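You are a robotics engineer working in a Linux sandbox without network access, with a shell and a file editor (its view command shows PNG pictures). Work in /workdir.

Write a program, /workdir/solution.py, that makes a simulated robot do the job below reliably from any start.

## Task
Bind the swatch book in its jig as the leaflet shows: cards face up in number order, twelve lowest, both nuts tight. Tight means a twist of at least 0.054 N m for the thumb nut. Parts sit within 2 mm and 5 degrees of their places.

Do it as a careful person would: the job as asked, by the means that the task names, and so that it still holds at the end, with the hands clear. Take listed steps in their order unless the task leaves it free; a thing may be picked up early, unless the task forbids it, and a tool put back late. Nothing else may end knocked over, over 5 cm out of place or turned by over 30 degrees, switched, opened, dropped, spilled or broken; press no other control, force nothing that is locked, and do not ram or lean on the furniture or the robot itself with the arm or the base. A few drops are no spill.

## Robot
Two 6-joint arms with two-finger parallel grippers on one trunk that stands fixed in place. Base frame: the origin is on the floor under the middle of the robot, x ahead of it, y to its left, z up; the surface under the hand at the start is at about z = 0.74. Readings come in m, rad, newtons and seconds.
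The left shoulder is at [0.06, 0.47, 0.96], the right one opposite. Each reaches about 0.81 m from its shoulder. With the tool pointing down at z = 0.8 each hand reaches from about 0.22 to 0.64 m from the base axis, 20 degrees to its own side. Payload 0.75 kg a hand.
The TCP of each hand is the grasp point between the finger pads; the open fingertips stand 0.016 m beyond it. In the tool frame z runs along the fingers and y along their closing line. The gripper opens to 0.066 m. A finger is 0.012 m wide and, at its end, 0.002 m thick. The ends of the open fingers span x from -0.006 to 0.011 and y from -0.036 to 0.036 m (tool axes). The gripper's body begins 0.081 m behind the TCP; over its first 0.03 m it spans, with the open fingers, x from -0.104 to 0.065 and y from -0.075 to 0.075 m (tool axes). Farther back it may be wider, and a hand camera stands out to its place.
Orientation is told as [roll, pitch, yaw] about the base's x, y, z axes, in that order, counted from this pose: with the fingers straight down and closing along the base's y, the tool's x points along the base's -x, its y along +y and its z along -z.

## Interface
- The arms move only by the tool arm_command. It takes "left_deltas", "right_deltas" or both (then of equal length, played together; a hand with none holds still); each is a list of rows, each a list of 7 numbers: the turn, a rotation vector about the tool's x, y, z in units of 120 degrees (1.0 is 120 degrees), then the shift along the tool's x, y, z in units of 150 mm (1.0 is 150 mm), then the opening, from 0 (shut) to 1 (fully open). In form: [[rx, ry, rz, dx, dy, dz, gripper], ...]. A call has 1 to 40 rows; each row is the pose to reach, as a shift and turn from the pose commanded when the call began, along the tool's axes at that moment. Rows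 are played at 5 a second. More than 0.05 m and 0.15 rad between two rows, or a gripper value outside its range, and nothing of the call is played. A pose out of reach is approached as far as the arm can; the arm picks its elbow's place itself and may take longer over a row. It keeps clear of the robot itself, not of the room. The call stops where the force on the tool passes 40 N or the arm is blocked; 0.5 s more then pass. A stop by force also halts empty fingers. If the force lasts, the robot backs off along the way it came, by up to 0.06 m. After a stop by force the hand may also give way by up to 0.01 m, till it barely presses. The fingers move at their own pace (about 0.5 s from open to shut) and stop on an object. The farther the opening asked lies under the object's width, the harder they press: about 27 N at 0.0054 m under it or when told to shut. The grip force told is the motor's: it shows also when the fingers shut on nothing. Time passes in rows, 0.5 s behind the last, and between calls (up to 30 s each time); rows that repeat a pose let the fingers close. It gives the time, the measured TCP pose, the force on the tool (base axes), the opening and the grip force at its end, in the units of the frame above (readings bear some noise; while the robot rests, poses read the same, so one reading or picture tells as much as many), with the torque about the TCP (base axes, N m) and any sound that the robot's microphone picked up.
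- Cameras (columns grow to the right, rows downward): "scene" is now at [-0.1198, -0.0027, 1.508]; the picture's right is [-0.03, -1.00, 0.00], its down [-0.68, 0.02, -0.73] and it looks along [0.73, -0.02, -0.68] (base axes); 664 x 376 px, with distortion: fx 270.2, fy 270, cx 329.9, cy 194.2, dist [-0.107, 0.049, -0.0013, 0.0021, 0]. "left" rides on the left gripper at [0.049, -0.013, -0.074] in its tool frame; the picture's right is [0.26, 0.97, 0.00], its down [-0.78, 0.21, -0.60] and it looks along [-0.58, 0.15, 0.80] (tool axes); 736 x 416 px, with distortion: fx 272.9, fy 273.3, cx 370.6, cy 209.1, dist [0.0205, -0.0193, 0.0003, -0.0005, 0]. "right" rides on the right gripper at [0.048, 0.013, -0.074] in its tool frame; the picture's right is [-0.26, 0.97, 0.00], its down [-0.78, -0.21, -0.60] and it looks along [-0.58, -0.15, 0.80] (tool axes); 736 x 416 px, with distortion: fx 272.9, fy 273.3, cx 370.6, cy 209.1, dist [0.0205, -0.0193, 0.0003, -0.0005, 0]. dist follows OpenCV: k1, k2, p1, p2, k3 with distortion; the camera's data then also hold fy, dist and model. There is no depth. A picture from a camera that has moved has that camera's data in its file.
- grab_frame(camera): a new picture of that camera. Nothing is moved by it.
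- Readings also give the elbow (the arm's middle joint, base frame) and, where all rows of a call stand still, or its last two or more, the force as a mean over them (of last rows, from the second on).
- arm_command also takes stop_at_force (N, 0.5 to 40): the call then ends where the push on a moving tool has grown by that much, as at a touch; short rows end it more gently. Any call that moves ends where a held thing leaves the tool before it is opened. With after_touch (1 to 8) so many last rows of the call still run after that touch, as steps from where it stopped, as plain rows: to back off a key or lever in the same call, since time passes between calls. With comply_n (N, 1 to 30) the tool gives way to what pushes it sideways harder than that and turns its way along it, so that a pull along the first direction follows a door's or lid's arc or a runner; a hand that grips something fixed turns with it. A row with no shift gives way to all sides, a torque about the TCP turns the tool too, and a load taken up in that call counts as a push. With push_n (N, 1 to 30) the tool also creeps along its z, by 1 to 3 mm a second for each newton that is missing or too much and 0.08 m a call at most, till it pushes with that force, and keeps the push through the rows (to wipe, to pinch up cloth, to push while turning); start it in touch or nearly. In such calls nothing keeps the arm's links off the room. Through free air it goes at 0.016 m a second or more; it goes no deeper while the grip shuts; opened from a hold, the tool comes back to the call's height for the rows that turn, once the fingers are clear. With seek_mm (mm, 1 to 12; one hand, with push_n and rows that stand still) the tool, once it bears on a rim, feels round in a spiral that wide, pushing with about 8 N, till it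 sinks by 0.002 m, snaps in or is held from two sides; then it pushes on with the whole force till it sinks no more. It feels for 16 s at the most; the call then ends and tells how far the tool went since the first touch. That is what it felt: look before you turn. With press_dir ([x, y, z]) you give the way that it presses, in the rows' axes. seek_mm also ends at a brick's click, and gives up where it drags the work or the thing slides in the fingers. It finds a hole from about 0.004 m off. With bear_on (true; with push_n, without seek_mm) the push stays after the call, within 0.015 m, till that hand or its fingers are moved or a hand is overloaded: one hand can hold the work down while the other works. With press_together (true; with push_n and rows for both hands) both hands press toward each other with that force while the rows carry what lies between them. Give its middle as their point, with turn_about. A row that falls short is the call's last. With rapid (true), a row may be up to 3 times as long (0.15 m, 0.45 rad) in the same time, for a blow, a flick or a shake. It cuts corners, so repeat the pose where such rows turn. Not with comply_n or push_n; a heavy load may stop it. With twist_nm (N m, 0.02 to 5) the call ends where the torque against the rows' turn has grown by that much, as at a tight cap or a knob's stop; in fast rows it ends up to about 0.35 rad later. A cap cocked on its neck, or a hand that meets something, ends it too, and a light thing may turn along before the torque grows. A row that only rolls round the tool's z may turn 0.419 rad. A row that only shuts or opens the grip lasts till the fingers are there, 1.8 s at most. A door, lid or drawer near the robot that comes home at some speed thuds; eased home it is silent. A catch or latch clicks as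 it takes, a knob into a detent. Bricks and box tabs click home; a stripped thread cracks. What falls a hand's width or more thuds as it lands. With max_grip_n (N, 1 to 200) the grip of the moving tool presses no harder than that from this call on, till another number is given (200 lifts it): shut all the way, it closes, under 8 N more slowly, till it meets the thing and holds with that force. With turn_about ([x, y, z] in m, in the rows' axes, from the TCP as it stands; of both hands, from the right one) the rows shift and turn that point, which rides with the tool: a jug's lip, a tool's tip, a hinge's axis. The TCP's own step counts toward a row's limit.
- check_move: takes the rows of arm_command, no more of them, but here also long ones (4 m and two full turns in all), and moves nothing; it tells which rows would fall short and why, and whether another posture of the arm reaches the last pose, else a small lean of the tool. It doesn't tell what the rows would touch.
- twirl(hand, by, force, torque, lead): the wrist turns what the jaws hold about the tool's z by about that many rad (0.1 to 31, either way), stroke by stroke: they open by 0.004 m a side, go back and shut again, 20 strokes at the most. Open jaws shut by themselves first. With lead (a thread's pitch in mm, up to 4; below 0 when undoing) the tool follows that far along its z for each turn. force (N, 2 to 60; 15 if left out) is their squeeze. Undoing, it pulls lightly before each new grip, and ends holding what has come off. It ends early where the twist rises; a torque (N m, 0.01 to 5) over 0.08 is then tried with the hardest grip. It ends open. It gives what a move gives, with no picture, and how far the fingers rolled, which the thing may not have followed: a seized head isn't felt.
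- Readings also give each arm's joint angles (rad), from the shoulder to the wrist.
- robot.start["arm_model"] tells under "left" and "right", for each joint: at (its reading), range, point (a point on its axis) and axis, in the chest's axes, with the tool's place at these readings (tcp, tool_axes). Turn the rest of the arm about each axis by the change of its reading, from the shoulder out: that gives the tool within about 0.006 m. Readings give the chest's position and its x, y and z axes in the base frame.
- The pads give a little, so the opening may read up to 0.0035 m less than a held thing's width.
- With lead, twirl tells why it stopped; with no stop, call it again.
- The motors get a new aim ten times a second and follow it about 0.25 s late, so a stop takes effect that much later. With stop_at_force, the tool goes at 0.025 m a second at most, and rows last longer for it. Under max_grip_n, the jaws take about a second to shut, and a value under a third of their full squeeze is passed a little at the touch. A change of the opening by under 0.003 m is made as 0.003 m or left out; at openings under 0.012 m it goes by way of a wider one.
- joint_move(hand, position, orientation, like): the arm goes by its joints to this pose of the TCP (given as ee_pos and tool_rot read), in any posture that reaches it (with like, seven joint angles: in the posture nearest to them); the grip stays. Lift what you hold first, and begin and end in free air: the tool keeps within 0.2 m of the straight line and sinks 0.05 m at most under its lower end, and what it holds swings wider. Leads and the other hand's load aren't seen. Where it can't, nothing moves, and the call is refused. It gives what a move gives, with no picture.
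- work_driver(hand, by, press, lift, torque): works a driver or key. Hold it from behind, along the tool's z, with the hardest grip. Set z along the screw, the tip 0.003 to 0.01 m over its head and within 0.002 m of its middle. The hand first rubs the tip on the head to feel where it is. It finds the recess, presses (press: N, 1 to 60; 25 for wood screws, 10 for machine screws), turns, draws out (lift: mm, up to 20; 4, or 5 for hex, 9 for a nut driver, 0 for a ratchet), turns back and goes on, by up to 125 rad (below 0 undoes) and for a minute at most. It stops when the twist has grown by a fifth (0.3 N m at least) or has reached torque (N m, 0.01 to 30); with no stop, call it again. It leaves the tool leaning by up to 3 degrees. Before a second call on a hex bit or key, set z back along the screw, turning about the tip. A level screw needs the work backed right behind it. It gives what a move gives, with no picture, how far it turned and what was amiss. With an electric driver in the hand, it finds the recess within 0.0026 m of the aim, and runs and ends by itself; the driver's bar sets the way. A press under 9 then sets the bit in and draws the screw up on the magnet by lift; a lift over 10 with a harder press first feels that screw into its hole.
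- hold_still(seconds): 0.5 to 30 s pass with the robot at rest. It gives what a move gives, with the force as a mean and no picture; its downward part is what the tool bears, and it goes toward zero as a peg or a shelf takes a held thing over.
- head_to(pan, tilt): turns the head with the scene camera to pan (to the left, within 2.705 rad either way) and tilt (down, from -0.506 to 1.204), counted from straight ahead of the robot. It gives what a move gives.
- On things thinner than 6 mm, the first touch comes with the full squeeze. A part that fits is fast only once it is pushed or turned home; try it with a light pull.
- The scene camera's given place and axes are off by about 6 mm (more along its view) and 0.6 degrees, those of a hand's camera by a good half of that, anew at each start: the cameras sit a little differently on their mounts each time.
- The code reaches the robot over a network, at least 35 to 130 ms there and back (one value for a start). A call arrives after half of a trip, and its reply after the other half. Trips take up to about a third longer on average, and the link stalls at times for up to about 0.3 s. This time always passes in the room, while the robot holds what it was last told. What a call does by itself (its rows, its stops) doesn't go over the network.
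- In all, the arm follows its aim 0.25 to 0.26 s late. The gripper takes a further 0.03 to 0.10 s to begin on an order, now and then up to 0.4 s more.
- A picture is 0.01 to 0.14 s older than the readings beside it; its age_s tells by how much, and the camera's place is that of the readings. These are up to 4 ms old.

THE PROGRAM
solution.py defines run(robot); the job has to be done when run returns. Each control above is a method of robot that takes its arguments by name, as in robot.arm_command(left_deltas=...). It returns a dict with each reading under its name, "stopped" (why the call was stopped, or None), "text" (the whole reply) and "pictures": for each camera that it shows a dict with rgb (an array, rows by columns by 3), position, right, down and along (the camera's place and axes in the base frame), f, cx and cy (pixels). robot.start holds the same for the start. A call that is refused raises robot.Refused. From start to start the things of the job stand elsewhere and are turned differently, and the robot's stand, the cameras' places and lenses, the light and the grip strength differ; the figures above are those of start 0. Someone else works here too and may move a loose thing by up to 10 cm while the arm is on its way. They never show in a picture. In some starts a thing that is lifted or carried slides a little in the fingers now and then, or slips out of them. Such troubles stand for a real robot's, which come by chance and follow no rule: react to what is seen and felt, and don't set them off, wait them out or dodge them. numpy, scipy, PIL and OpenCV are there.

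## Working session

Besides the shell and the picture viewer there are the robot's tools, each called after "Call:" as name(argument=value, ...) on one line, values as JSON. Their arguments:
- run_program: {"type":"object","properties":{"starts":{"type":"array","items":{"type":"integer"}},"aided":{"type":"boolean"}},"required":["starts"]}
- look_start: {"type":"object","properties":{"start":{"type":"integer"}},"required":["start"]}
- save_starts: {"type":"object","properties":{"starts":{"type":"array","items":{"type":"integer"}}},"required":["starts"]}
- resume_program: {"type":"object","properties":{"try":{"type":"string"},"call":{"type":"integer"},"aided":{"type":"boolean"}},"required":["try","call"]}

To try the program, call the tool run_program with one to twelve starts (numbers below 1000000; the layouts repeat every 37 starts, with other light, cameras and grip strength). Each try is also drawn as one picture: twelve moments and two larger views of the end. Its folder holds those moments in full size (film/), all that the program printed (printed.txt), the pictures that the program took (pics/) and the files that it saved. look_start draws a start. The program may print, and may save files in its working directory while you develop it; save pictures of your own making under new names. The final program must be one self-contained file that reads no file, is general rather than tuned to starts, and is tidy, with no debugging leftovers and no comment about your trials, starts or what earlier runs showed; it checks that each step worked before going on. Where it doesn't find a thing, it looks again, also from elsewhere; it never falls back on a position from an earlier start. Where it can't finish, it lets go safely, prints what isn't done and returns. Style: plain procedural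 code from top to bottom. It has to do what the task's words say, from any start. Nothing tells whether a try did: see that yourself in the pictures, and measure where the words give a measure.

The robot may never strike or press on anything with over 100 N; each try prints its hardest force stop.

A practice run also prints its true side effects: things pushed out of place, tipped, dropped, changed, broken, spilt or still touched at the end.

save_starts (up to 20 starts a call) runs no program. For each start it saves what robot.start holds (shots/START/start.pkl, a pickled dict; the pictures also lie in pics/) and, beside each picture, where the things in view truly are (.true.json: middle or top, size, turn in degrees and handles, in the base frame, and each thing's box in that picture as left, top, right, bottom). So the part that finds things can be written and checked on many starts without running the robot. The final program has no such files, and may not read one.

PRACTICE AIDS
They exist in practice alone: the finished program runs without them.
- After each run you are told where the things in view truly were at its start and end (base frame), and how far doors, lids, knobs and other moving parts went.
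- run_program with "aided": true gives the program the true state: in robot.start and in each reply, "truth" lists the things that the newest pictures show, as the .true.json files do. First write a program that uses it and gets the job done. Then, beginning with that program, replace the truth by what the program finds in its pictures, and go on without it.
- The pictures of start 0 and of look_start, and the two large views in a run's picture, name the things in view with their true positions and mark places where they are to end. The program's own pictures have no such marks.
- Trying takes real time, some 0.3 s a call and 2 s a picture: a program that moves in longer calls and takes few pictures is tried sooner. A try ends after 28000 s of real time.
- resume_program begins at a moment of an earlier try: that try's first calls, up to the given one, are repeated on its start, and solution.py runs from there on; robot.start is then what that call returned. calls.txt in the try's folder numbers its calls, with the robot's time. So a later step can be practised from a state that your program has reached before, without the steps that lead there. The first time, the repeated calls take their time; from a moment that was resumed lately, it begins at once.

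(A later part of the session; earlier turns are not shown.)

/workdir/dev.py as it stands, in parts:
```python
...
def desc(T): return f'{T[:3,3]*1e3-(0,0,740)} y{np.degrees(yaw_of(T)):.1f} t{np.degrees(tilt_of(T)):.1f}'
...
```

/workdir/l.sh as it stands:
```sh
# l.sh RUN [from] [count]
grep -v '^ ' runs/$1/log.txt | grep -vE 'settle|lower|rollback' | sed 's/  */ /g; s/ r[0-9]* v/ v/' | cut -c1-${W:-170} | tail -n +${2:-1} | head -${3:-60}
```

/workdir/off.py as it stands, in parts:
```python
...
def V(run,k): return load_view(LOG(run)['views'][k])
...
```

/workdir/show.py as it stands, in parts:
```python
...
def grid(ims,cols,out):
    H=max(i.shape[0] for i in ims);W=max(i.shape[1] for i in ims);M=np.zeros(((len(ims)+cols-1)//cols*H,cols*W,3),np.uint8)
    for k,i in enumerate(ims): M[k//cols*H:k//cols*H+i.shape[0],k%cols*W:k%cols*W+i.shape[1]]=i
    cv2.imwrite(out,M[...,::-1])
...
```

View /workdir/runs/046_start303/film.png

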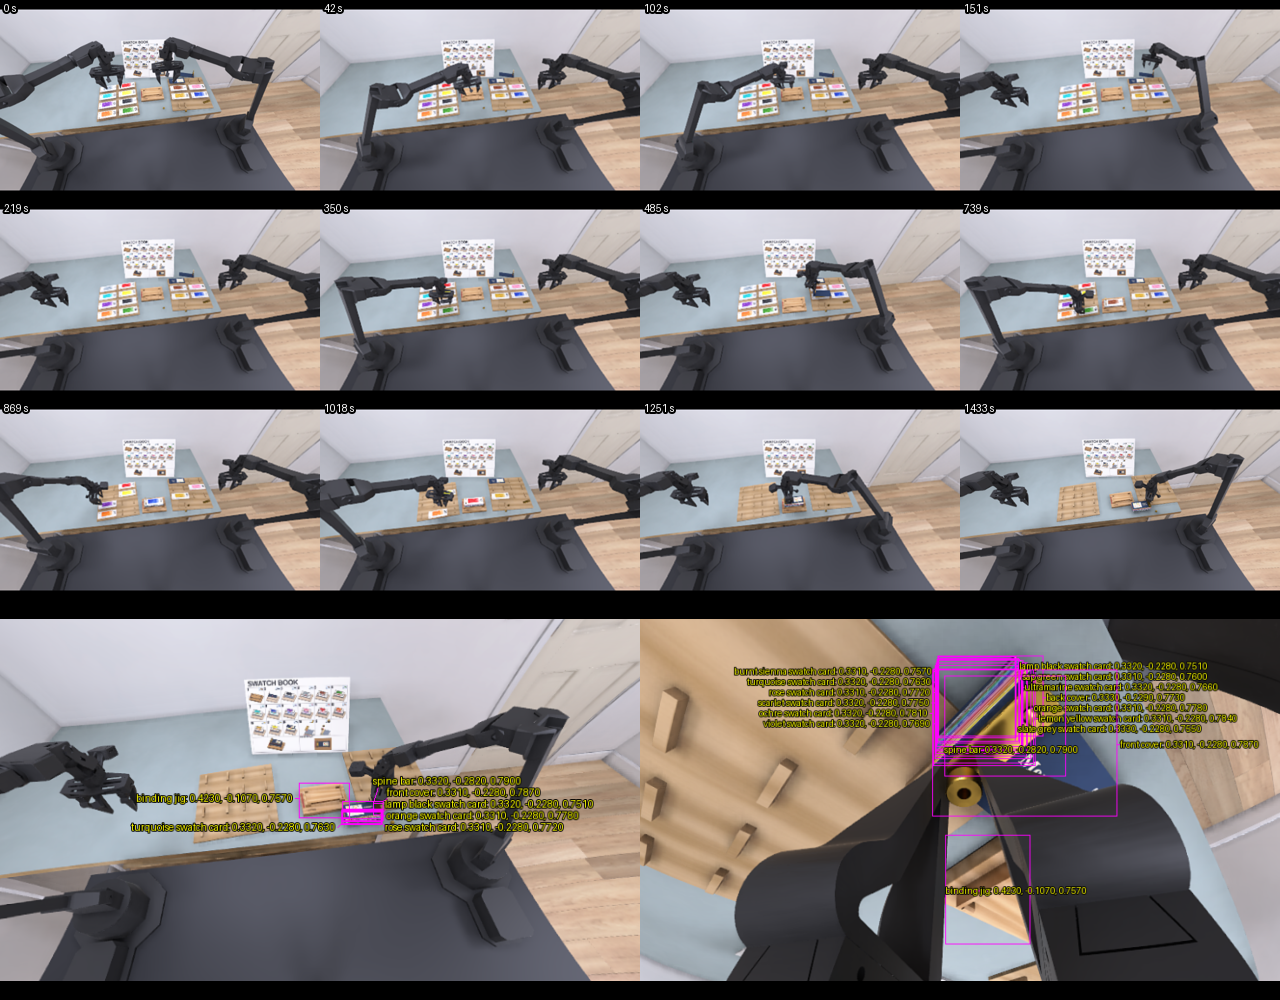

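```bash
cd /workdir && sed -n '270,331p' runs/046_start303/log.txt | sed 's/  */ /g; s/ r[0-9]* v/ v/' | cut -c1-190
```

```text
[771 1243s v205] sight front cover True s1.00/1.00/0.59 [384.44 -42.32 68.5 ] y90.2 t0.0 d [ 0.23 -0.22 0. ] 
[771 1243s v205] sight jig True s0.95/0.95/0.78 [382.23 -42.15 18.25] y88.8 t0.2 d [-0.75 -0.47 0.15] 
[771 1243s v205] sight front cover True s1.00/1.00/0.69 [384. -42.02 68.5 ] y90.4 t0.0 d [-0.44 0.3 -0. ] 
[771 1243s v205] sight jig True s1.00/1.00/0.60 [383.4 -42.48 18.41] y88.7 t0.0 d [ 1.16 -0.33 0.16] 
[771 1243s v205] POCKET [-1.4 -0.15 0. ] [ 0. 0. -1.53] 
[771 1243s v205] TAKE front cover right cost1.1 lean0 at [ 25. 0. -42.] w56 o66
[773 1246s v206] sight front cover True s1.00/1.00/0.45 [383.96 -41.82 68.5 ] y90.3 t0.0 d [-0.04 0.2 0. ] 
[777 1251s v206] settle 3 calls [0.45 0.01 0.33]
[778 1255s v206] lower 1 [-0.09 -0.41 0.43]
[789 1265s v206] slow right 2.0 2.0 2.3 2.2 1.5 1.4 1.5 0.9 0.9 0.8 q [[-0.05, 0.05, -0.55, 0.04, 0.3, -0.04], [0.04, -0.08, -0.08, -0.43, -0.23, 0.06], [-0.07, 0.11, -0.1, -0.05, 0.6, -0.03
[789 1265s v206] settle 10 calls [ 0.15 -0.54 -1.31]
[795 1281s v208] sight front cover True s0.99/0.99/0.82 [383.83 -40.58 68.5 ] y89.5 t0.0 d [ 0.18 -0.31 0. ] 
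[795 1281s v208] sight jig True s0.96/0.96/0.90 [382.49 -40.72 18.31] y88.1 t0.2 d [-0.9 1.76 -0.1 ] 
[795 1281s v208] sight front cover True s0.99/0.99/0.82 [383.48 -40.14 68.5 ] y89.7 t0.0 d [-0.35 0.44 0. ] 
[795 1281s v208] sight jig True s1.00/1.00/0.73 [383.48 -41.06 18.47] y87.9 t0.1 d [ 0.99 -0.33 0.15] 
[795 1281s v208] POCKET [-0.66 -0.53 0. ] [ 0. 0. -1.58] 
[795 1281s v208] CHECKPOINT squared real 1626s
[795 1281s v208] TAKE first nut right cost2.0 lean0 at [-0.77 -0.64 -7.5 ] w14 o28
[797 1287s v209] sight first nut True s0.94/0.94/1.00 [ 347.23 -289.79 15.82] y0.0 t0.0 d [ 4.14 0. -0.02] 
[801 1292s v209] settle 3 calls [ 0.19 0.42 -0.52]
[802 1294s v209] lower 1 [-4.87 -0.12 -0.71]
[805 1297s v210] inhand s0.87/0.87/0.41 d [-0.72 -0.08 0. ] [-0.02 0.07 0. ] open 14.3 F12.2
[807 1301s v211] inhand s0.93/0.93/0.35 d [0.04 0.03 0. ] [-0.02 0.06 0. ] open 13.9 F15.9
[807 1301s v211] posts True d [-0.09 1.16 -0.01] y88.7 z30.6 0.99/1.0 1.00/1.0 1.00/1.0 1.00/1.0 0.37/1.0
[807 1301s v211] TROUBLE the first nut sits askew in the fingers; trying again
[807 1301s v211] CHECKPOINT upset real 1645s
[811 1310s v211] lower 1 [-1.23 -0.81 -0.66]
[817 1320s v213] close front cover 0.99 s0.99/0.99/0.78 [383.64 -40.24 68.5 ] y89.7 t0.0 
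[821 1333s v215] sight front cover True s0.96/0.96/0.64 [384.1 -40.31 68.5 ] y89.6 t0.0 d [ 0.34 -0.04 0. ] 
[821 1333s v215] sight jig True s0.95/0.95/0.81 [382.76 -40.64 18.45] y88.1 t0.1 d [-0.88 0.52 -0.01] 
[821 1333s v215] sight front cover True s0.99/0.99/0.72 [383.32 -40.23 68.5 ] y89.8 t0.0 d [-0.78 0.08 0. ] 
[821 1333s v215] sight jig True s1.00/1.00/0.62 [383.46 -41.1 18.67] y88.0 t0.2 d [ 0.7 -0.46 0.21] 
[821 1333s v215] POCKET [-0.6 -0.6 0. ] [ 0. 0. -1.65] 
[823 1339s v216] BOARD right board [4.06 3.2 ] 1.0
[827 1345s v218] close first nut 0.97 s0.97/0.97/1.00 [ 346.39 -288. 16.09] y0.0 t0.0 
[827 1345s v218] TAKE first nut right cost2.0 lean0 at [-0.5 -0.87 -7.5 ] w14 o28
[830 1349s v219] sight first nut True s0.95/0.95/1.00 [ 346.44 -287.91 15.94] y-0.0 t0.0 d [ 0.05 0.09 -0.15] 
[833 1353s v219] settle 2 calls [ 0.49 -0.12 0.25]
[834 1355s v219] lower 1 [-1.88 0.29 -0.88]
[837 1358s v220] inhand s0.91/0.91/0.45 d [-0.01 -0.04 0. ] [-0.01 0.06 0. ] open 14.3 F12.5
[839 1361s v221] inhand s0.92/0.92/0.48 d [0.04 0.2 0. ] [ 0.04 -0.1 0. ] open 14.3 F12.4
[839 1361s v221] posts True d [-0.37 1.16 -0.01] y88.6 z30.6 1.00/1.0 1.00/1.0 1.00/1.0 1.00/1.0 0.39/1.0
[857 1380s v221] slow right 4.2 1.7 3.5 5.2 4.7 3.9 1.2 1.4 1.3 1.8 0.9 0.8 0.9 1.3 0.5 q [[-0.07, 0.58, -0.57, -0.7, 0.96, 0.07], [-0.08, -0.04, 0.1, -0.04, 0.28, 0.12], [-0.02, -0.06, -0.4
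[857 1380s v221] settle 15 calls [ 0.01 -0.3 -1.12]
[860 1384s v221] roll 0.8 twist 0.11 dz 2.5 nut [365.77 14.15 92.9 ] y6.4 t0.2
[861 1384s v222] inhand s0.86/0.86/0.43 d [ 0.69 -0.19 0. ] [-0.01 -0. 0. ] open 13.9 F15.7
[863 1385s v223] inhand s0.88/0.82/0.45 d [ 0.19 -0.07 0. ] [-0.01 -0.01 0. ] open 13.9 F15.9
[863 1385s v223] PULL False [-0.44 -0.76 2.6 ]
[866 1389s v224] inhand s0.87/0.81/0.47 d [0.57 0.04 0. ] [ 0. -0.09 0. ] open 13.9 F16.2
[866 1389s v224] posts False d [0. 0. 0.] y88.6 z30.6 0.17/1.0 0.18/1.0 0.22/1.0 0.22/1.0 0.21/1.0
[868 1391s v225] inhand s0.90/0.90/0.47 d [ 0.05 -0.05 0. ] [ 0.01 -0.07 0. ] open 13.9 F15.4
[868 1391s v225] posts False d [0. 0. 0.] y88.6 z30.6 0.31/1.0 0.20/1.0 0.24/1.0 0.26/1.0 0.34/1.0
[870 1392s v226] inhand s0.89/0.89/0.47 d [0.02 0.05 0. ] [ 0.01 -0.08 -0. ] open 13.9 F15.7
[870 1392s v226] posts False d [0. 0. 0.] y88.6 z30.6 0.22/1.0 0.22/1.0 0.19/1.0 0.27/1.0 0.17/1.0
[872 1394s v227] inhand s0.93/0.93/0.47 d [-0.04 0.02 0. ] [ 0.01 -0.09 0. ] open 13.9 F16.3
[872 1394s v227] posts False d [0. 0. 0.] y88.6 z30.6 0.18/1.0 0.14/1.0 0.30/1.0 0.28/1.0 0.28/1.0
[872 1394s v227] TROUBLE the jig is not where it was; trying again
[872 1394s v227] CHECKPOINT upset real 1885s
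[876 1402s v227] ADRIFT right creep _ [ 352.86 -266.36 68.26] y-118.9 t4.6 stopped in row 11 (right hand): the force on the tool passed its limit at 44 N (the readings are fro
[876 1402s v227] TROUBLE stopped in row 11 (right hand): the force on the tool passed its limit at 44 N (the readings are from after the stop); trying again
[876 1402s v227] CHECKPOINT upset real 1989s
[879 1406s v227] ADRIFT right move travel [ 352.13 -268.11 75.56] y-118.5 t3.9 stopped in row 4 (right hand): the force on the tool passed its limit at 43 N (the readings are from
```

```bash
cd /workdir && sed -n '/CHECKPOINT front cover/,$p' runs/046_start301/log.txt | grep -v '^ ' | grep -vE 'settle|lower|rollback' | sed 's/  */ /g; s/ r[0-9]* v/ v/' | cut -c1-210
```

```text
[586 842s v132] CHECKPOINT front cover real 1135s
[586 842s v132] TAKE spine bar right cost6.1 lean40 at [ 0. 0. -0.98] w18 o32
[589 853s v133] sight spine bar True s0.94/0.94/0.88 [ 335.11 -228.82 10. ] y2.0 t0.0 d [-1.01 0.44 0. ] 
[596 861s v134] inhand s0.92/0.92/0.66 d [-2.07 -0.07 1.03] [0.48 0.63 0.74] open 17.0 F20.6
[598 867s v135] inhand s1.00/1.00/0.65 d [-0.49 -0.12 0.99] [ 0.1 -0.04 -0.04] open 17.0 F19.7
[598 867s v135] posts True d [-2.22 -0.77 0.01] y91.9 z30.7 0.75/0.7 0.58/0.8 0.82/0.7 0.50/0.6 0.37/0.8
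[607 878s v136] inhand s1.00/1.00/0.66 d [-0.21 -0.03 0.58] [-0.04 -0.07 -0.05] open 17.0 F19.7
[610 880s v137] inhand s1.00/1.00/0.66 d [ 0.09 0. -0.18] [-0.05 0.12 0.04] open 17.0 F20.2
[610 880s v137] posts True d [ 0.16 0.39 -0.3 ] y91.8 z30.4 0.92/1.0 0.77/1.0 0.88/1.0 0.42/1.0 0.40/1.0
[621 892s v138] inhand s0.97/0.97/0.66 d [ 0.1 0.1 -0.19] [-0.02 0.08 0.19] open 17.0 F21.0
[624 895s v139] inhand s1.00/1.00/0.66 d [-0.02 -0.05 0.03] [-0.05 0.3 -0.13] open 17.0 F20.2
[624 895s v139] posts True d [ 0.35 0.15 -0.16] y91.6 z30.3 0.90/1.0 0.83/1.0 0.87/1.0 0.42/1.0 0.38/1.0
[632 905s v140] inhand s1.00/1.00/0.66 d [ 0.11 -0.07 -0.15] [-0.31 0.36 -0.06] open 17.0 F20.5
[635 908s v141] inhand s1.00/1.00/0.66 d [-0.03 0.05 0.08] [ 0.15 -0.04 -0.03] open 17.0 F20.5
[635 908s v141] posts True d [ 0.01 -0.21 0.05] y91.6 z30.3 0.90/1.0 0.81/1.0 0.90/1.0 0.42/1.0 0.42/1.0
[643 918s v142] inhand s0.96/0.96/0.66 d [ 0.07 0.08 -0.24] [-0. 0.59 -0.01] open 17.0 F20.2
[644 920s v142] TROUBLE the spine bar does not go into its place; trying again
[644 920s v142] CHECKPOINT upset real 1333s
[656 947s v144] close front cover 1.00 s1.00/1.00/0.71 [438.36 8.91 68.02] y90.3 t0.0 
[659 953s v145] BOARD right board [8.91 1.42] -0.5
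[663 960s v147] close spine bar 0.91 s0.94/0.94/0.95 [ 333.34 -229.7 10. ] y1.9 t0.0 
[663 960s v147] TAKE spine bar right cost6.2 lean40 at [ 0. 0. -0.98] w18 o32
[666 964s v148] sight spine bar True s0.90/0.90/0.86 [ 333.79 -227.47 10. ] y1.0 t0.0 d [0.45 2.23 0. ] 
[675 976s v149] inhand s0.98/0.98/0.68 d [-0.45 -0.22 0.67] [-0.04 0.39 -0.09] open 17.1 F17.9
[677 981s v150] inhand s0.98/0.98/0.68 d [-0.09 -0.02 0.26] [-0.32 0.13 0.18] open 17.0 F17.4
[677 981s v150] posts True d [ 1. -0.07 -0.01] y91.1 z30.3 0.92/0.8 0.90/0.8 0.80/0.7 0.51/0.7 0.45/0.8
[687 992s v151] inhand s0.86/0.86/0.69 d [ 0.06 0.14 -0.18] [ 0.23 -0.57 -0.15] open 17.0 F17.8
[692 996s v152] sight spine bar True s0.83/0.80/0.56 [435.79 65.58 73.33] y-89.6 t0.0 d [-3.75 1.73 0.04] 
[692 996s v152] TROUBLE the spine bar does not lie in its place; trying again
[692 996s v152] CHECKPOINT upset real 1477s
[697 1009s v154] close front cover 0.85 s0.85/0.86/0.70 [438.71 10.42 68.02] y90.2 t0.0 
[699 1013s v155] BOARD left board [ 0.28 -0.16] -0.0
[703 1021s v157] close spine bar 0.81 s0.81/0.81/0.53 [438.44 66.55 73.12] y-89.4 t0.0 
[703 1021s v157] CHECKPOINT spine bar real 1498s
[707 1036s v159] sight front cover True s0.86/0.83/0.26 [437.84 10.87 68.5 ] y90.2 t0.0 d [-0.35 -0.28 0. ] 
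[707 1036s v159] sight jig True s0.98/0.98/0.61 [440.17 10.9 18.37] y91.2 t0.3 d [ 0.9 0.02 -0.13] 
[707 1036s v159] sight front cover True s1.00/1.00/0.67 [438.7 11.11 68.5 ] y90.0 t0.0 d [0.86 0.24 0. ] 
[707 1036s v159] sight jig True s1.00/1.00/0.58 [439.84 11.01 18.3 ] y91.2 t0.3 d [-0.33 0.11 -0.07] 
[707 1036s v159] POCKET [ 1.73 -0.03 0. ] [0. 0. 1.13] 
[707 1036s v159] TAKE front cover left cost1.3 lean10 at [ 25. 0. -41.18] w56 o66
[709 1042s v160] sight front cover True s1.00/1.00/0.83 [438.23 9.84 68.5 ] y90.1 t0.0 d [-0.47 -1.26 0. ] 
[726 1070s v162] sight front cover True s1.00/1.00/0.83 [438.93 9.44 68.5 ] y90.9 t0.0 d [-0.04 -1.04 0. ] 
[726 1070s v162] sight jig True s0.86/0.86/0.85 [439.66 10.42 18.23] y91.8 t0.2 d [-0.18 -0.59 -0.07] 
[726 1070s v162] sight front cover True s1.00/1.00/0.83 [439.03 10.4 68.5 ] y91.1 t0.0 d [0.1 0.96 0. ] 
[726 1070s v162] sight jig True s0.99/0.99/0.68 [439.25 11.21 18.24] y91.9 t0.3 d [-0.4 0.78 0. ] 
[726 1070s v162] POCKET [0.47 0.89 0. ] [0. 0. 0.86] 
[726 1070s v162] CHECKPOINT squared real 1601s
[726 1070s v162] TAKE first nut right cost1.9 lean15 at [-0.74 0.62 -6.54] w14 o28
[729 1077s v163] sight first nut True s0.99/0.99/1.00 [ 388.32 -356.32 15.83] y-0.5 t0.1 d [-0.28 0.58 -0.28] 
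[737 1087s v164] inhand s0.89/0.89/0.42 d [-0.58 -0.02 0. ] [-0.01 0.12 0. ] open 14.1 F14.1
[739 1092s v165] inhand s0.75/0.69/0.42 d [ 0.05 -0.02 0. ] [-0.01 0.09 0. ] open 14.1 F14.0
[748 1103s v166] sight first nut True s0.88/0.88/1.00 [438.68 23.21 78.57] y89.4 t0.0 d [ 0.67 -0.57 0.07] 
[748 1103s v166] TAKE first nut left cost0.2 lean10 at [ 0.75 0.63 -6.86] w14 o28
[751 1112s v167] sight first nut True s0.94/0.94/1.00 [438.51 22.83 78.53] y89.4 t0.0 d [-0.17 -0.39 -0.04] 
[760 1122s v168] inhand s0.94/0.94/0.50 d [0.1 0.09 0. ] [ 0.03 0.12 -0. ] open 14.2 F13.6
[762 1125s v169] inhand s0.91/0.91/0.49 d [0.06 0. 0. ] [ 0.05 0.14 -0. ] open 14.2 F14.0
[768 1132s v170] sight first nut True s0.98/0.98/1.00 [411.02 172.52 15.83] y89.5 t0.0 d [-0.04 -0.43 -0.17] 
[768 1132s v170] TAKE first nut left cost0.0 lean0 at [ 0.5 0.87 -7.5 ] w14 o28
[771 1136s v171] sight first nut True s0.98/0.98/1.00 [410.99 172.83 15.61] y89.5 t0.0 d [-0.03 0.31 -0.22] 
[777 1143s v172] inhand s0.92/0.92/0.52 d [-0.05 -0.18 0. ] [-0.08 -0.13 0. ] open 14.2 F13.8
[779 1150s v173] inhand s0.92/0.92/0.51 d [-0.01 0.25 0. ] [-0. 0.03 -0. ] open 14.2 F13.2
[779 1150s v173] posts True d [-1.34 -0.76 -0.01] y92.4 z30.3 0.89/1.0 0.33/0.9 0.82/1.0 0.94/1.0 0.79/1.0
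[792 1164s v173] roll 0.8 twist 0.08 dz 0.0 nut [419.23 64.41 88.64] y-173.4 t0.3
[793 1164s v174] inhand s1.00/1.00/0.51 d [-0.01 0.02 0. ] [ 0.01 -0.02 -0. ] open 14.2 F13.0
[797 1167s v175] inhand s0.99/0.99/0.51 d [0. 0.01 0. ] [ 0. -0.01 0. ] open 14.2 F13.1
[797 1167s v175] PULL True [-0.82 0.79 1.27]
[818 1195s v176] gripnut s0.97/0.97/1.00 d [-0.68 0.01 0. ] in tool [-0.42 0.5 ]
[824 1202s v176] turn seat 83.3 idle 0.065 [0.05 0.08 0.09 0.07] nut [418.19 65.36 87.57] y0.0 t0.0 tips 81.2->80.7 xy [-0.94 1.58] open 13.8 F23.9
[832 1211s v177] gripnut s0.91/0.91/1.00 d [-0.82 1.02 0. ] in tool [-0.11 -0.1 ]
[843 1221s v177] turn seat 83.3 idle 0.070 [0.05 0.13 0.11 0.13 0.16 0.11 0.12 0.12 0.08] nut [416.43 67.96 86.85] y0.0 t0.0 tips 80.3->79.8 xy [-1.97 1.89] open 13.9 F23.9
[848 1228s v178] gripnut s0.94/0.94/1.00 d [0.63 0.11 0. ] in tool [-0.12 -0.4 ]
[857 1237s v178] turn seat 83.3 idle 0.080 [0.11 0.08 0.14 0.14 0.11 0.11 0.08] nut [415.09 69.96 86.14] y0.0 t0.0 tips 79.3->78.7 xy [-2.71 1.85] open 13.8 F24.0
[862 1244s v179] gripnut s0.95/0.95/1.00 d [0.23 0.73 0. ] in tool [-0.15 -0.2 ]
[868 1251s v179] turn seat 83.3 idle 0.085 [0.05 0.06 0.12 0.13] nut [412.6 72.54 85.43] y0.0 t0.0 tips 79.1->77.9 xy [-2.81 2.22] open 13.9 F24.1
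[876 1260s v180] gripnut s0.91/0.91/1.00 d [0.05 0.17 0. ] in tool [-0.55 0.07]
[885 1269s v180] turn seat 83.3 idle 0.085 [0.08 0.05 0.11 0.14 0.09 0.12 0.09] nut [409.85 74.93 84.72] y0.0 t0.0 tips 77.3->76.3 xy [-1.85 1.23] open 13.9 F24.3
[890 1276s v181] gripnut s0.85/0.85/1.00 d [-0.42 0.72 0. ] in tool [0.39 0.15]
[899 1284s v181] turn seat 83.3 idle 0.090 [0.06 0.06 0.09 0.08 0.08 0.13 0.13] nut [407.59 76.88 84.01] y0.0 t0.0 tips 76.3->75.4 xy [-3.62 3.09] open 13.8 F24.6
[910 1296s v182] gripnut s0.87/0.87/1.00 d [0.81 0.23 0. ] in tool [ 1.26 -0.51]
[919 1304s v182] turn seat 83.3 idle 0.090 [0.06 0.06 0.05 0.16 0.18 0.23 0.26] nut [404.77 80.2 83.53] y0.0 t0.0 tips 76.2->75.6 xy [-5.86 0.69] open 13.8 F24.0
[928 1312s v183] gripnut s0.90/0.90/1.00 d [0.36 4.41 0. ] in tool [-1.32 0.14]
[934 1317s v183] turn seat 83.3 idle 0.090 [0.23 0.25 0.16 0.22] nut [399.26 85.29 83.42] y0.0 t0.0 tips 77.7->77.7 xy [0.95 2.16] open 13.9 F23.9
[937 1321s v183] CHECKPOINT first nut real 2552s
[942 1338s v185] sight front cover True s1.00/1.00/0.67 [422.99 31.74 68.5 ] y95.4 t0.0 d [-0.09 -0.94 -0. ] 
[942 1338s v185] sight jig True s0.91/0.91/0.70 [422.82 31.95 18.22] y95.8 t0.2 d [ 2.95 -0.39 -0.02] 
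[942 1338s v185] sight front cover True s1.00/1.00/0.73 [423.27 32.68 68.5 ] y95.4 t0.0 d [0.28 0.95 0. ] 
[942 1338s v185] sight jig True s1.00/1.00/0.65 [422.45 32.49 18.23] y95.8 t0.3 d [-0.37 0.54 0.01] 
[942 1338s v185] POCKET [-0.5 0.01 0. ] [0. 0. 0.37] 
[942 1338s v185] CHECKPOINT squared real 2563s
[942 1338s v185] TAKE second nut right cost1.8 lean20 at [ 0.47 0.81 -6.23] w14 o28
[945 1348s v186] sight second nut True s0.97/0.97/1.00 [ 480.68 -432.33 10.36] y0.0 t0.1 d [-0.04 0.17 -0.18] 
[953 1357s v187] inhand s0.89/0.89/0.43 d [-0.34 0.04 0. ] [-0.02 0.1 0. ] open 14.1 F13.3
[955 1366s v188] inhand s0.87/0.81/0.43 d [0.04 0.01 0. ] [-0.03 0.18 0. ] open 14.1 F13.2
[964 1376s v189] sight second nut True s0.85/0.82/1.00 [422.53 48.29 78.53] y-179.9 t0.0 d [0.25 0.41 0.03] 
[964 1376s v189] TAKE second nut left cost0.1 lean0 at [ 0.77 -0.64 -7.5 ] w14 o28
[967 1384s v190] sight second nut True s0.95/0.95/1.00 [422.48 47.46 78.49] y-179.9 t0.1 d [-0.05 -0.83 -0.04] 
[974 1393s v191] inhand s0.98/0.98/0.51 d [0.21 0.13 0. ] [-0.01 0.05 0. ] open 14.1 F13.3
[976 1400s v192] inhand s0.89/0.89/0.49 d [0.13 0.08 0. ] [0.02 0.06 0. ] open 14.1 F13.2
[976 1400s v192] posts True d [-2.15 0.12 -0. ] y93.6 z30.3 0.82/0.8 0.41/0.8 0.82/0.8 0.82/0.8 0.15/0.8
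[985 1412s v192] roll 0.8 twist 0.03 dz 0.4 nut [433.88 86.3 91.36] y-70.9 t0.6
[986 1412s v193] inhand s0.89/0.89/0.49 d [ 0.33 -0.09 0. ] [ 0.01 0. -0. ] open 14.2 F13.3
[988 1413s v194] inhand s0.77/0.71/0.49 d [-0.04 0.03 0. ] [ 0. 0.03 -0. ] open 14.2 F13.0
[988 1413s v194] PULL False [ 0.5 -0.62 6.02]
[991 1417s v195] inhand s0.97/0.97/0.52 d [-0.05 -0.11 0. ] [-0.08 -0.14 0. ] open 14.2 F13.4
[991 1417s v195] posts True d [-0.81 0.31 -0. ] y94.0 z30.3 0.92/0.8 0.42/0.8 0.90/0.8 0.90/0.8 0.91/0.8
[999 1428s v195] roll 0.8 twist 0.04 dz 0.5 nut [435. 88.1 89.39] y-71.4 t0.2
[1000 1428s v196] inhand s0.97/0.97/0.51 d [ 0.28 -0. 0. ] [-0.05 -0.03 0. ] open 14.2 F13.4
[1004 1431s v197] inhand s0.92/0.92/0.51 d [ 0.04 -0.02 0. ] [-0.04 -0.06 0. ] open 14.2 F12.7
[1004 1431s v197] PULL True [-1.4 0.58 1.18]
[1028 1462s v198] gripnut s0.97/0.97/1.00 d [-0.51 0.2 0. ] in tool [0.6 0.33]
[1037 1471s v198] turn seat 83.3 idle 0.060 [0.04 0.12 0.09 0.12 0.1 0.1 0.13] nut [433.86 89.01 87.56] y-0.0 t0.0 tips 80.7->80.0 xy [-1.92 2.91] open 13.8 F24.1
[1051 1485s v199] slow left 2.2 3.1 0.9 1.0 1.2 1.2 1.7 0.9 1.2 1.0 q [[-0.12, -0.03, -0.37, -0.1, 0.18, 0.25], [0.3, -0.09, -0.25, 0.02, 0.15, 0.17], [-0.02, -0.19, 0.56, -0.01, -0.51, -0.14], [-0.04, 0.24, -0
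[1052 1486s v199] gripnut s0.91/0.91/1.00 d [-0.72 -0.29 0. ] in tool [-0.68 0.14]
[1058 1493s v199] turn seat 83.3 idle 0.090 [0.05 0.07 0.1 0.1 ] nut [431.22 91.63 86.85] y0.0 t0.0 tips 79.7->78.9 xy [-1.08 1.36] open 13.8 F24.2
[1063 1500s v200] gripnut s0.95/0.95/1.00 d [-0.39 0.1 0. ] in tool [-0.39 0.21]
[1069 1507s v200] turn seat 83.3 idle 0.090 [0.06 0.11 0.08 0.14] nut [429.75 93.09 86.14] y0.0 t0.0 tips 79.1->78.4 xy [-0.89 2. ] open 14.1 F23.5
[1075 1515s v201] gripnut s0.96/0.96/1.00 d [-1.42 0.13 0. ] in tool [-0.19 -0.25]
[1081 1522s v201] turn seat 83.3 idle 0.090 [0.1 0.12 0.11 0.12] nut [427.44 95.22 85.43] y0.0 t0.0 tips 79.8->79.2 xy [-1.72 2.81] open 13.8 F24.1
[1094 1535s v202] slow left 1.2 1.2 0.8 0.7 1.1 0.9 1.0 2.1 0.6 q [[0.1, -0.29, 0.16, -0.07, -0.2, -0.1], [0.06, 0.22, -0.15, 0.03, 0.3, -0.35], [-0.08, -0.09, 0.22, 0.05, -0.43, -0.1], [-0.07, 0.12, -0.23, 0.0
[1095 1536s v202] gripnut s0.97/0.97/1.00 d [-0.4 0.37 0. ] in tool [-1.07 0.26]
[1103 1544s v202] turn seat 83.3 idle 0.100 [0.13 0.11 0.09 0.12 0.11 0.06] nut [425.32 98.4 84.72] y0.0 t0.0 tips 78.3->77.4 xy [-0.41 1.1 ] open 13.9 F23.8
[1109 1551s v203] gripnut s0.99/0.99/1.00 d [-0.5 0.49 0. ] in tool [ 0.52 -0.36]
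[1118 1560s v203] turn seat 83.3 idle 0.100 [0.14 0.1 0.11 0.12 0.08 0.14 0.06] nut [424.41 99.98 84.01] y0.0 t0.0 tips 77.0->76.3 xy [-2.82 2.86] open 13.8 F24.3
[1128 1570s v204] gripnut s0.89/0.89/1.00 d [-0.35 0.02 0. ] in tool [ 0.23 -0.7 ]
[1137 1578s v204] turn seat 83.3 idle 0.100 [0.14 0.13 0.09 0.08 0.21 0.26 0.19] nut [421.24 102.87 83.45] y0.0 t0.0 tips 77.0->76.0 xy [-2.3 1.04] open 13.8 F24.1
[1146 1588s v205] gripnut s0.94/0.94/1.00 d [-0.3 1.34 0. ] in tool [0.56 0.09]
[1152 1593s v205] turn seat 83.3 idle 0.100 [0.14 0.27 0.22 0.24] nut [418.64 105.25 83.34] y0.0 t0.0 tips 77.2->77.5 xy [1.29 5.67] open 13.6 F23.8
[1155 1596s v205] CHECKPOINT second nut real 3470s
[1160 1613s v207] sight front cover True s0.91/0.98/0.61 [412.3 48.08 68.5 ] y103.7 t0.0 d [ 5.31 -6.76 0. ] 
[1160 1613s v207] sight jig True s0.95/0.95/0.75 [412.33 47.98 18.34] y101.8 t0.2 d [ 6.15 -6.64 0.11] 
[1160 1613s v207] sight front cover True s0.93/0.96/0.72 [412.96 48.36 68.5 ] y103.5 t0.0 d [ 0.66 0.29 -0. ] 
[1160 1613s v207] sight jig True s1.00/1.00/0.63 [411.89 47.8 18.35] y101.9 t0.4 d [-0.44 -0.19 0.02] 
[1160 1613s v207] POCKET [-0.53 -0.33 -0. ] [ 0. 0. -1.73] 
[1160 1613s v207] CHECKPOINT squared real 3480s
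[1164 1623s v209] close front cover 0.91 s0.91/0.96/0.73 [412.85 48.13 68.5 ] y103.5 t0.0 
[1164 1623s v209] TAKE jig left cost0.3 lean5 at [ 0. 72. -9.59] w60 o60
[1172 1638s v209] shove [82.49 0. ] [80.61 -3.12]
[1177 1649s v211] close front cover 0.87 s0.91/0.94/0.72 [488.85 46.67 68.5 ] y102.6 t0.0 
[1177 1649s v211] CHECKPOINT back jig real 3545s
[1178 1652s v211] DONE
```

```bash
cd /workdir && cat show.py | head -40; grep "slow right" runs/046_start303/log.txt | tail -1 | cut -c1-1200; cat > t42.py <<'E'
from off import *
run='046_start303'
vs=[V(run,k) for k in (221,222,223,224)]
ims=[cv2.resize(v.lens['rgb'][0:260,200:560],None,fx=2,fy=2,interpolation=cv2.INTER_CUBIC) for v in vs]
for v in vs: print(desc(v.tool))
grid(ims,2,'pics/m.png')
E
python3 t42.py
```

```text
# show.py run cols scale idx...   (views from log.pkl, with mask outline and fits); env CROP=x0,y0,x1,y1
from dev import *
import os
def outline(v,sc=1):
    im=cv2.resize(v.rgb.astype(np.uint8),None,fx=sc,fy=sc,interpolation=cv2.INTER_AREA if sc<1 else cv2.INTER_CUBIC)
    for s,T in getattr(v,'marks',[])*(not os.environ.get('PLAIN')):
        shape=SH[s] if isinstance(s,str) else (posts_shape if s<.041 else barred_posts_shape)(HOLES,s)
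        for e in shape.edges(apply(inv(T),v.T[:3,3])):
            for u in project(v,apply(T,e[:,:3])): cv2.circle(im,tuple(((u+.5)*sc-.5).round().astype(int)),int(sc>=1),(0,255,0) if isinstance(s,str) else (255,0,255),-1)
    return im
def grid(ims,cols,out):
    H=max(i.shape[0] for i in ims);W=max(i.shape[1] for i in ims);M=np.zeros(((len(ims)+cols-1)//cols*H,cols*W,3),np.uint8)
    for k,i in enumerate(ims): M[k//cols*H:k//cols*H+i.shape[0],k%cols*W:k%cols*W+i.shape[1]]=i
    cv2.imwrite(out,M[...,::-1])
if __name__=='__main__':
    L=pickle.load(open(f'runs/{sys.argv[1]}/log.pkl','rb'));cols=int(sys.argv[2]);sc=float(sys.argv[3]);ims=[]
    idx=[]
    for a in sys.argv[4:]: idx+=list(range(*map(int,a.split(':')))) if ':' in a else [int(a)]
    for k in idx:
        v=load_view(L['views'][k]);im=outline(v,sc)
        if os.environ.get('CROP'): a,b,c,d=(int(int(x)*sc) for x in os.environ['CROP'].split(','));im=im[b:d,a:c].copy()
        cv2.putText(im,f'{k} {v.side} {v.tag}',(4,im.shape[0]-6),0,.5,(255,0,255),1);ims.append(im)
    grid(ims,cols,'pics/m.png')
[857 1380s r1780 v221] slow right 4.2 1.7 3.5 5.2 4.7 3.9 1.2 1.4 1.3 1.8 0.9 0.8 0.9 1.3 0.5 q [[-0.07, 0.58, -0.57, -0.7, 0.96, 0.07], [-0.08, -0.04, 0.1, -0.04, 0.28, 0.12], [-0.02, -0.06, -0.46, -0.11, -0.28, 0.18], [0.0, -0.01, 0.38, -0.04, 0.93, -0.14], [-0.05, 0.07, -0.95, 0.07, -0.08, -0.0], [-0.03, -0.37, 1.03, -0.15, -0.01, -0.01], [0.0, 0.47, -0.9, -0.05, 0.48, 0.01], [0.0, -0.01, 0.69, 0.03, -0.71, -0.1], [-0.01, 0.04, 0.46, -0.02, -0.42, -0.07], [-0.04, 0.04, -0.88, -0.02, 1.01, -0.13], [0.02, -0.17, 0.72, -0.05, -0.67, -0.02], [0.02, -0.18, 0.7, -0.05, -0.63, 0.03], [-0.0, -0.09, 0.52, -0.02, -0.41, -0.0], [-0.01, -0.11, 0.35, 0.01, -0.03, -0.03], [0.01, 0.34, -0.43, -0.07, 0.38, -0.02]] slack [0.54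 0.89 0.47 0.29 0.3  0.18]
[341.74  25.45 124.68] y-70.2 t0.2
[366.68  15.85 100.03] y-113.6 t0.3
[366.24  15.09 102.64] y-113.9 t0.7
[342.05  25.01 111.38] y-69.1 t0.8
```

View /workdir/pics/m.png

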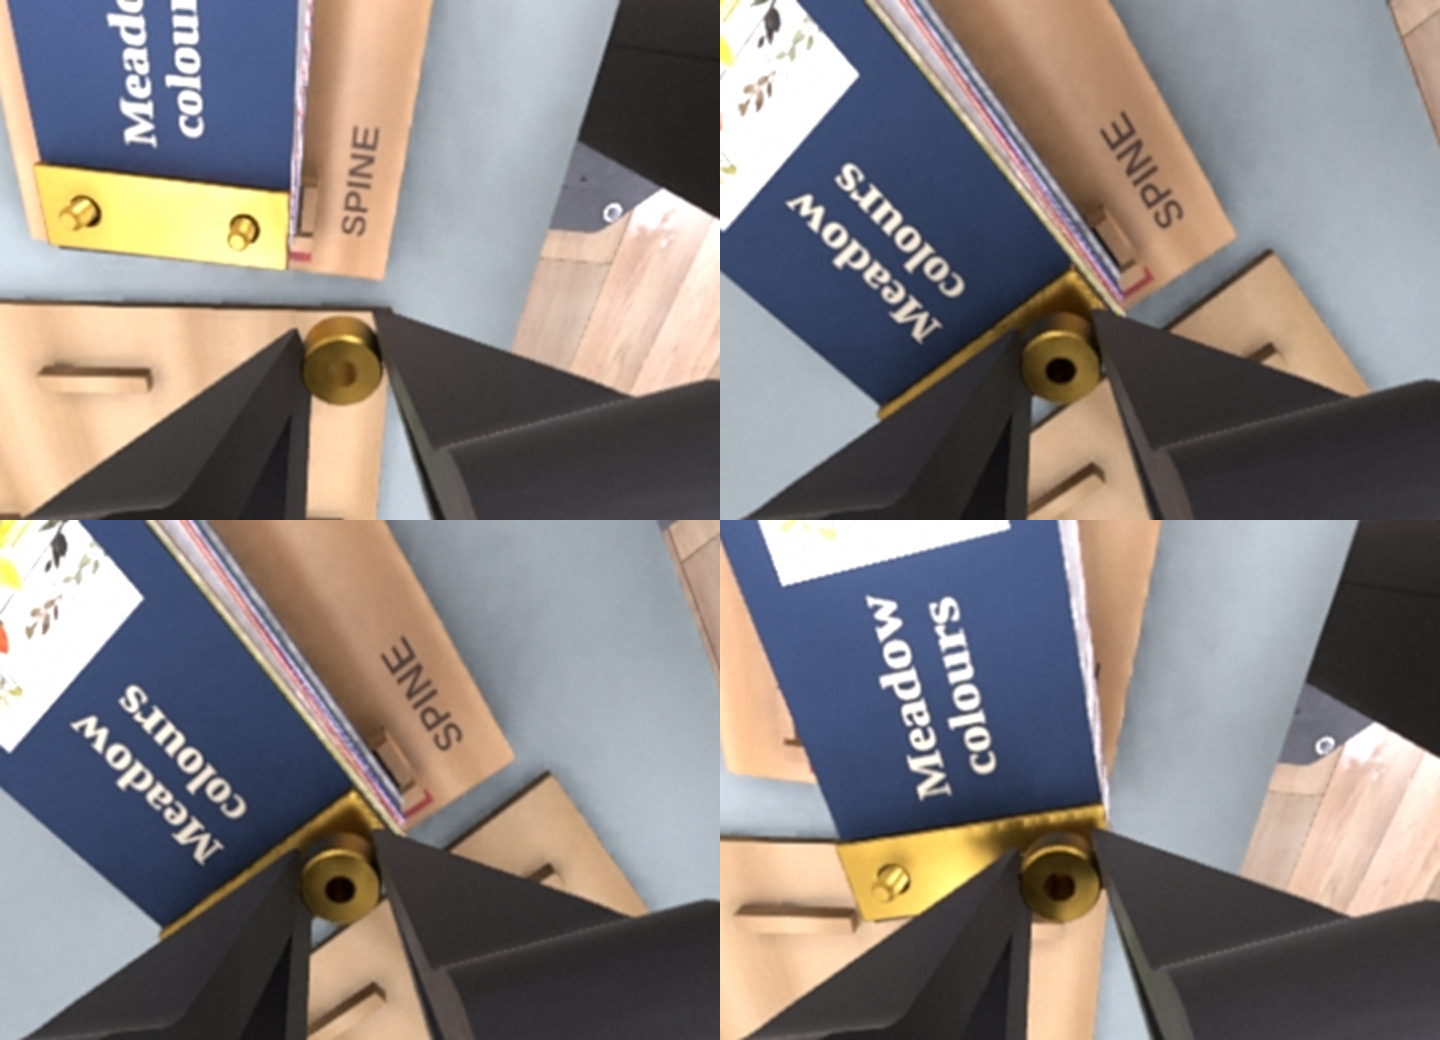

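```bash
cd /workdir && grep -c PULL runs/*/log.txt | grep -v ':0' | tr '\n' ' '; sed -n 1,86p src/c_vision.py
```

```text
runs/030_start27/log.txt:1 runs/031_start27/log.txt:2 runs/033_start39/log.txt:2 runs/038_start149/log.txt:2 runs/038_start162/log.txt:7 runs/038_start184/log.txt:5 runs/040_start164/log.txt:2 runs/040_start172/log.txt:2 runs/040_start180/log.txt:2 runs/046_start301/log.txt:3 runs/046_start303/log.txt:1 # ---------------------------------------------------------------- pictures

CONTRAST = 0.04                                 # a channel's change per pixel that counts as a clear edge

# One finger in the tool frame, y counted from its inner face: three straight edges and the corners of its hull.
FINGER_EDGES = np.array([[[8.9, 3.5, 13.1], [14.3, 14.2, -12.8]], [[0.0, -0.1, 15.4], [6.0, -0.1, 15.4]],
                         [[-17.4, 4.3, -30.0], [-2.9, 0.3, 10.5]]]) * MM
FINGER_HULLS = [np.array([[8.3, 2.3, 16], [8.3, 0, 16], [-1, 0, 16], [22, 31, -53], [-27, 0, -62], [22, 0, -53]]) * MM,
                np.array([[25, 0, -45], [30, 0, -53], [26, 28, -45], [31, 28, -53], [0, 36, -75], [-27, 0, -62],
                          [5, 0, -80]]) * MM]


def make_view(picture, T):
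    rgb = picture["rgb"].astype(np.float32)
    return Record(lens=picture, T=T, rgb=rgb, free=np.ones(rgb.shape[:2], np.uint8), channels={})


def hand_view(arm):
    """A picture from the hand's camera, with the fingers masked out."""
    view = make_view(arm.robot.grab_frame(camera=arm.side)["pictures"][arm.side], arm.T @ arm.mount)
    view.arm, view.q, view.tool, view.opening = arm, arm.q, arm.T, arm.opening
    for hull, side in itertools.product(FINGER_HULLS, (1, -1)):
        mask_out(view, apply(arm.T, (hull + (0, arm.opening / 2, 0)) * (1, side, 1)), 4)
    return view


def project(view, points):
    """Pixels of points in the base frame."""
    p = (points - view.T[:3, 3]) @ view.T[:3, :3]
    x, y = (p[..., k] / np.maximum(p[..., 2], 1e-3) for k in (0, 1))
    lens = view.lens
    k1, k2, p1, p2, k3 = lens["dist"]
    r = np.minimum(x * x + y * y, 3.0)
    radial = 1 + r * (k1 + r * (k2 + r * k3))
    xc, yc = np.clip(x, -2, 2), np.clip(y, -2, 2)
    u = lens["cx"] + lens["f"] * (x * radial + 2 * p1 * xc * yc + p2 * (r + 2 * xc * xc))
    v = lens["cy"] + lens["fy"] * (y * radial + 2 * p2 * xc * yc + p1 * (r + 2 * yc * yc))
    return np.clip(np.stack([u, v], -1), -2e4, 2e4)


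def sample(image, pixels):
    """Values of an image at a two-dimensional array of pixels; zero outside it."""
    if not pixels.size:
        return np.zeros(pixels.shape[:2] + image.shape[2:])
    return cv2.remap(image, pixels.astype(np.float32), None, cv2.INTER_LINEAR)


def mask_out(view, corners, margin):
    """Mark the convex body with these corners as hiding what is behind it."""
    points = np.concatenate([a + np.linspace(0, 1, 8)[:, None] * (b - a) for a, b in itertools.combinations(corners, 2)])
    points = points[(points - view.T[:3, 3]) @ view.T[:3, 2] > 5 * MM]
    if len(points):
        hull = cv2.convexHull(project(view, points).round().astype(np.int32))
        cv2.fillConvexPoly(view.free, hull, 0)
        cv2.polylines(view.free, [hull], True, 0, 2 * margin)


def channel(view, name):
    """The picture in colour, or as one number a pixel in which a material stands out as high."""
    if name not in view.channels:
        smooth = cv2.GaussianBlur(view.rgb, (0, 0), 0.7) / 255
        r, g, b = cv2.split(smooth)
        view.channels[name] = {"colour": lambda: smooth,
                               "white": lambda: np.minimum(np.minimum(r, g), b),
                               "dark": lambda: 1 - np.maximum(np.maximum(r, g), b),
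                               "navy": lambda: 1.5 * (b - r) / (b + r + 0.12),
                               "only navy": lambda: np.clip(channel(view, "navy"), 0.15, 0.45),
                               "red": lambda: 2.5 * (r - g) / (r + g + 0.12),
                               "brass": lambda: (g - b) / (g + b + 0.12),
                               "gleam": lambda: channel(view, "brass") + 1.3 * g}[name]()
    return view.channels[name]


def unhidden(view, pixels):
    return sample(view.free.astype(np.float32), pixels) > 0.99


def patch(view, name, T, box):
    """A channel's values over a rectangle of a part's face, as far as that is in sight."""
    x, y = np.meshgrid(np.linspace(*box[:2], 24), np.linspace(*box[2:], 12))
    pixels = project(view, apply(T, np.stack([x, y, 0 * x], -1)))
    return sample(channel(view, name), pixels)[unhidden(view, pixels)]


# ---------------------------------------------------------------- finding a shape in a picture
```

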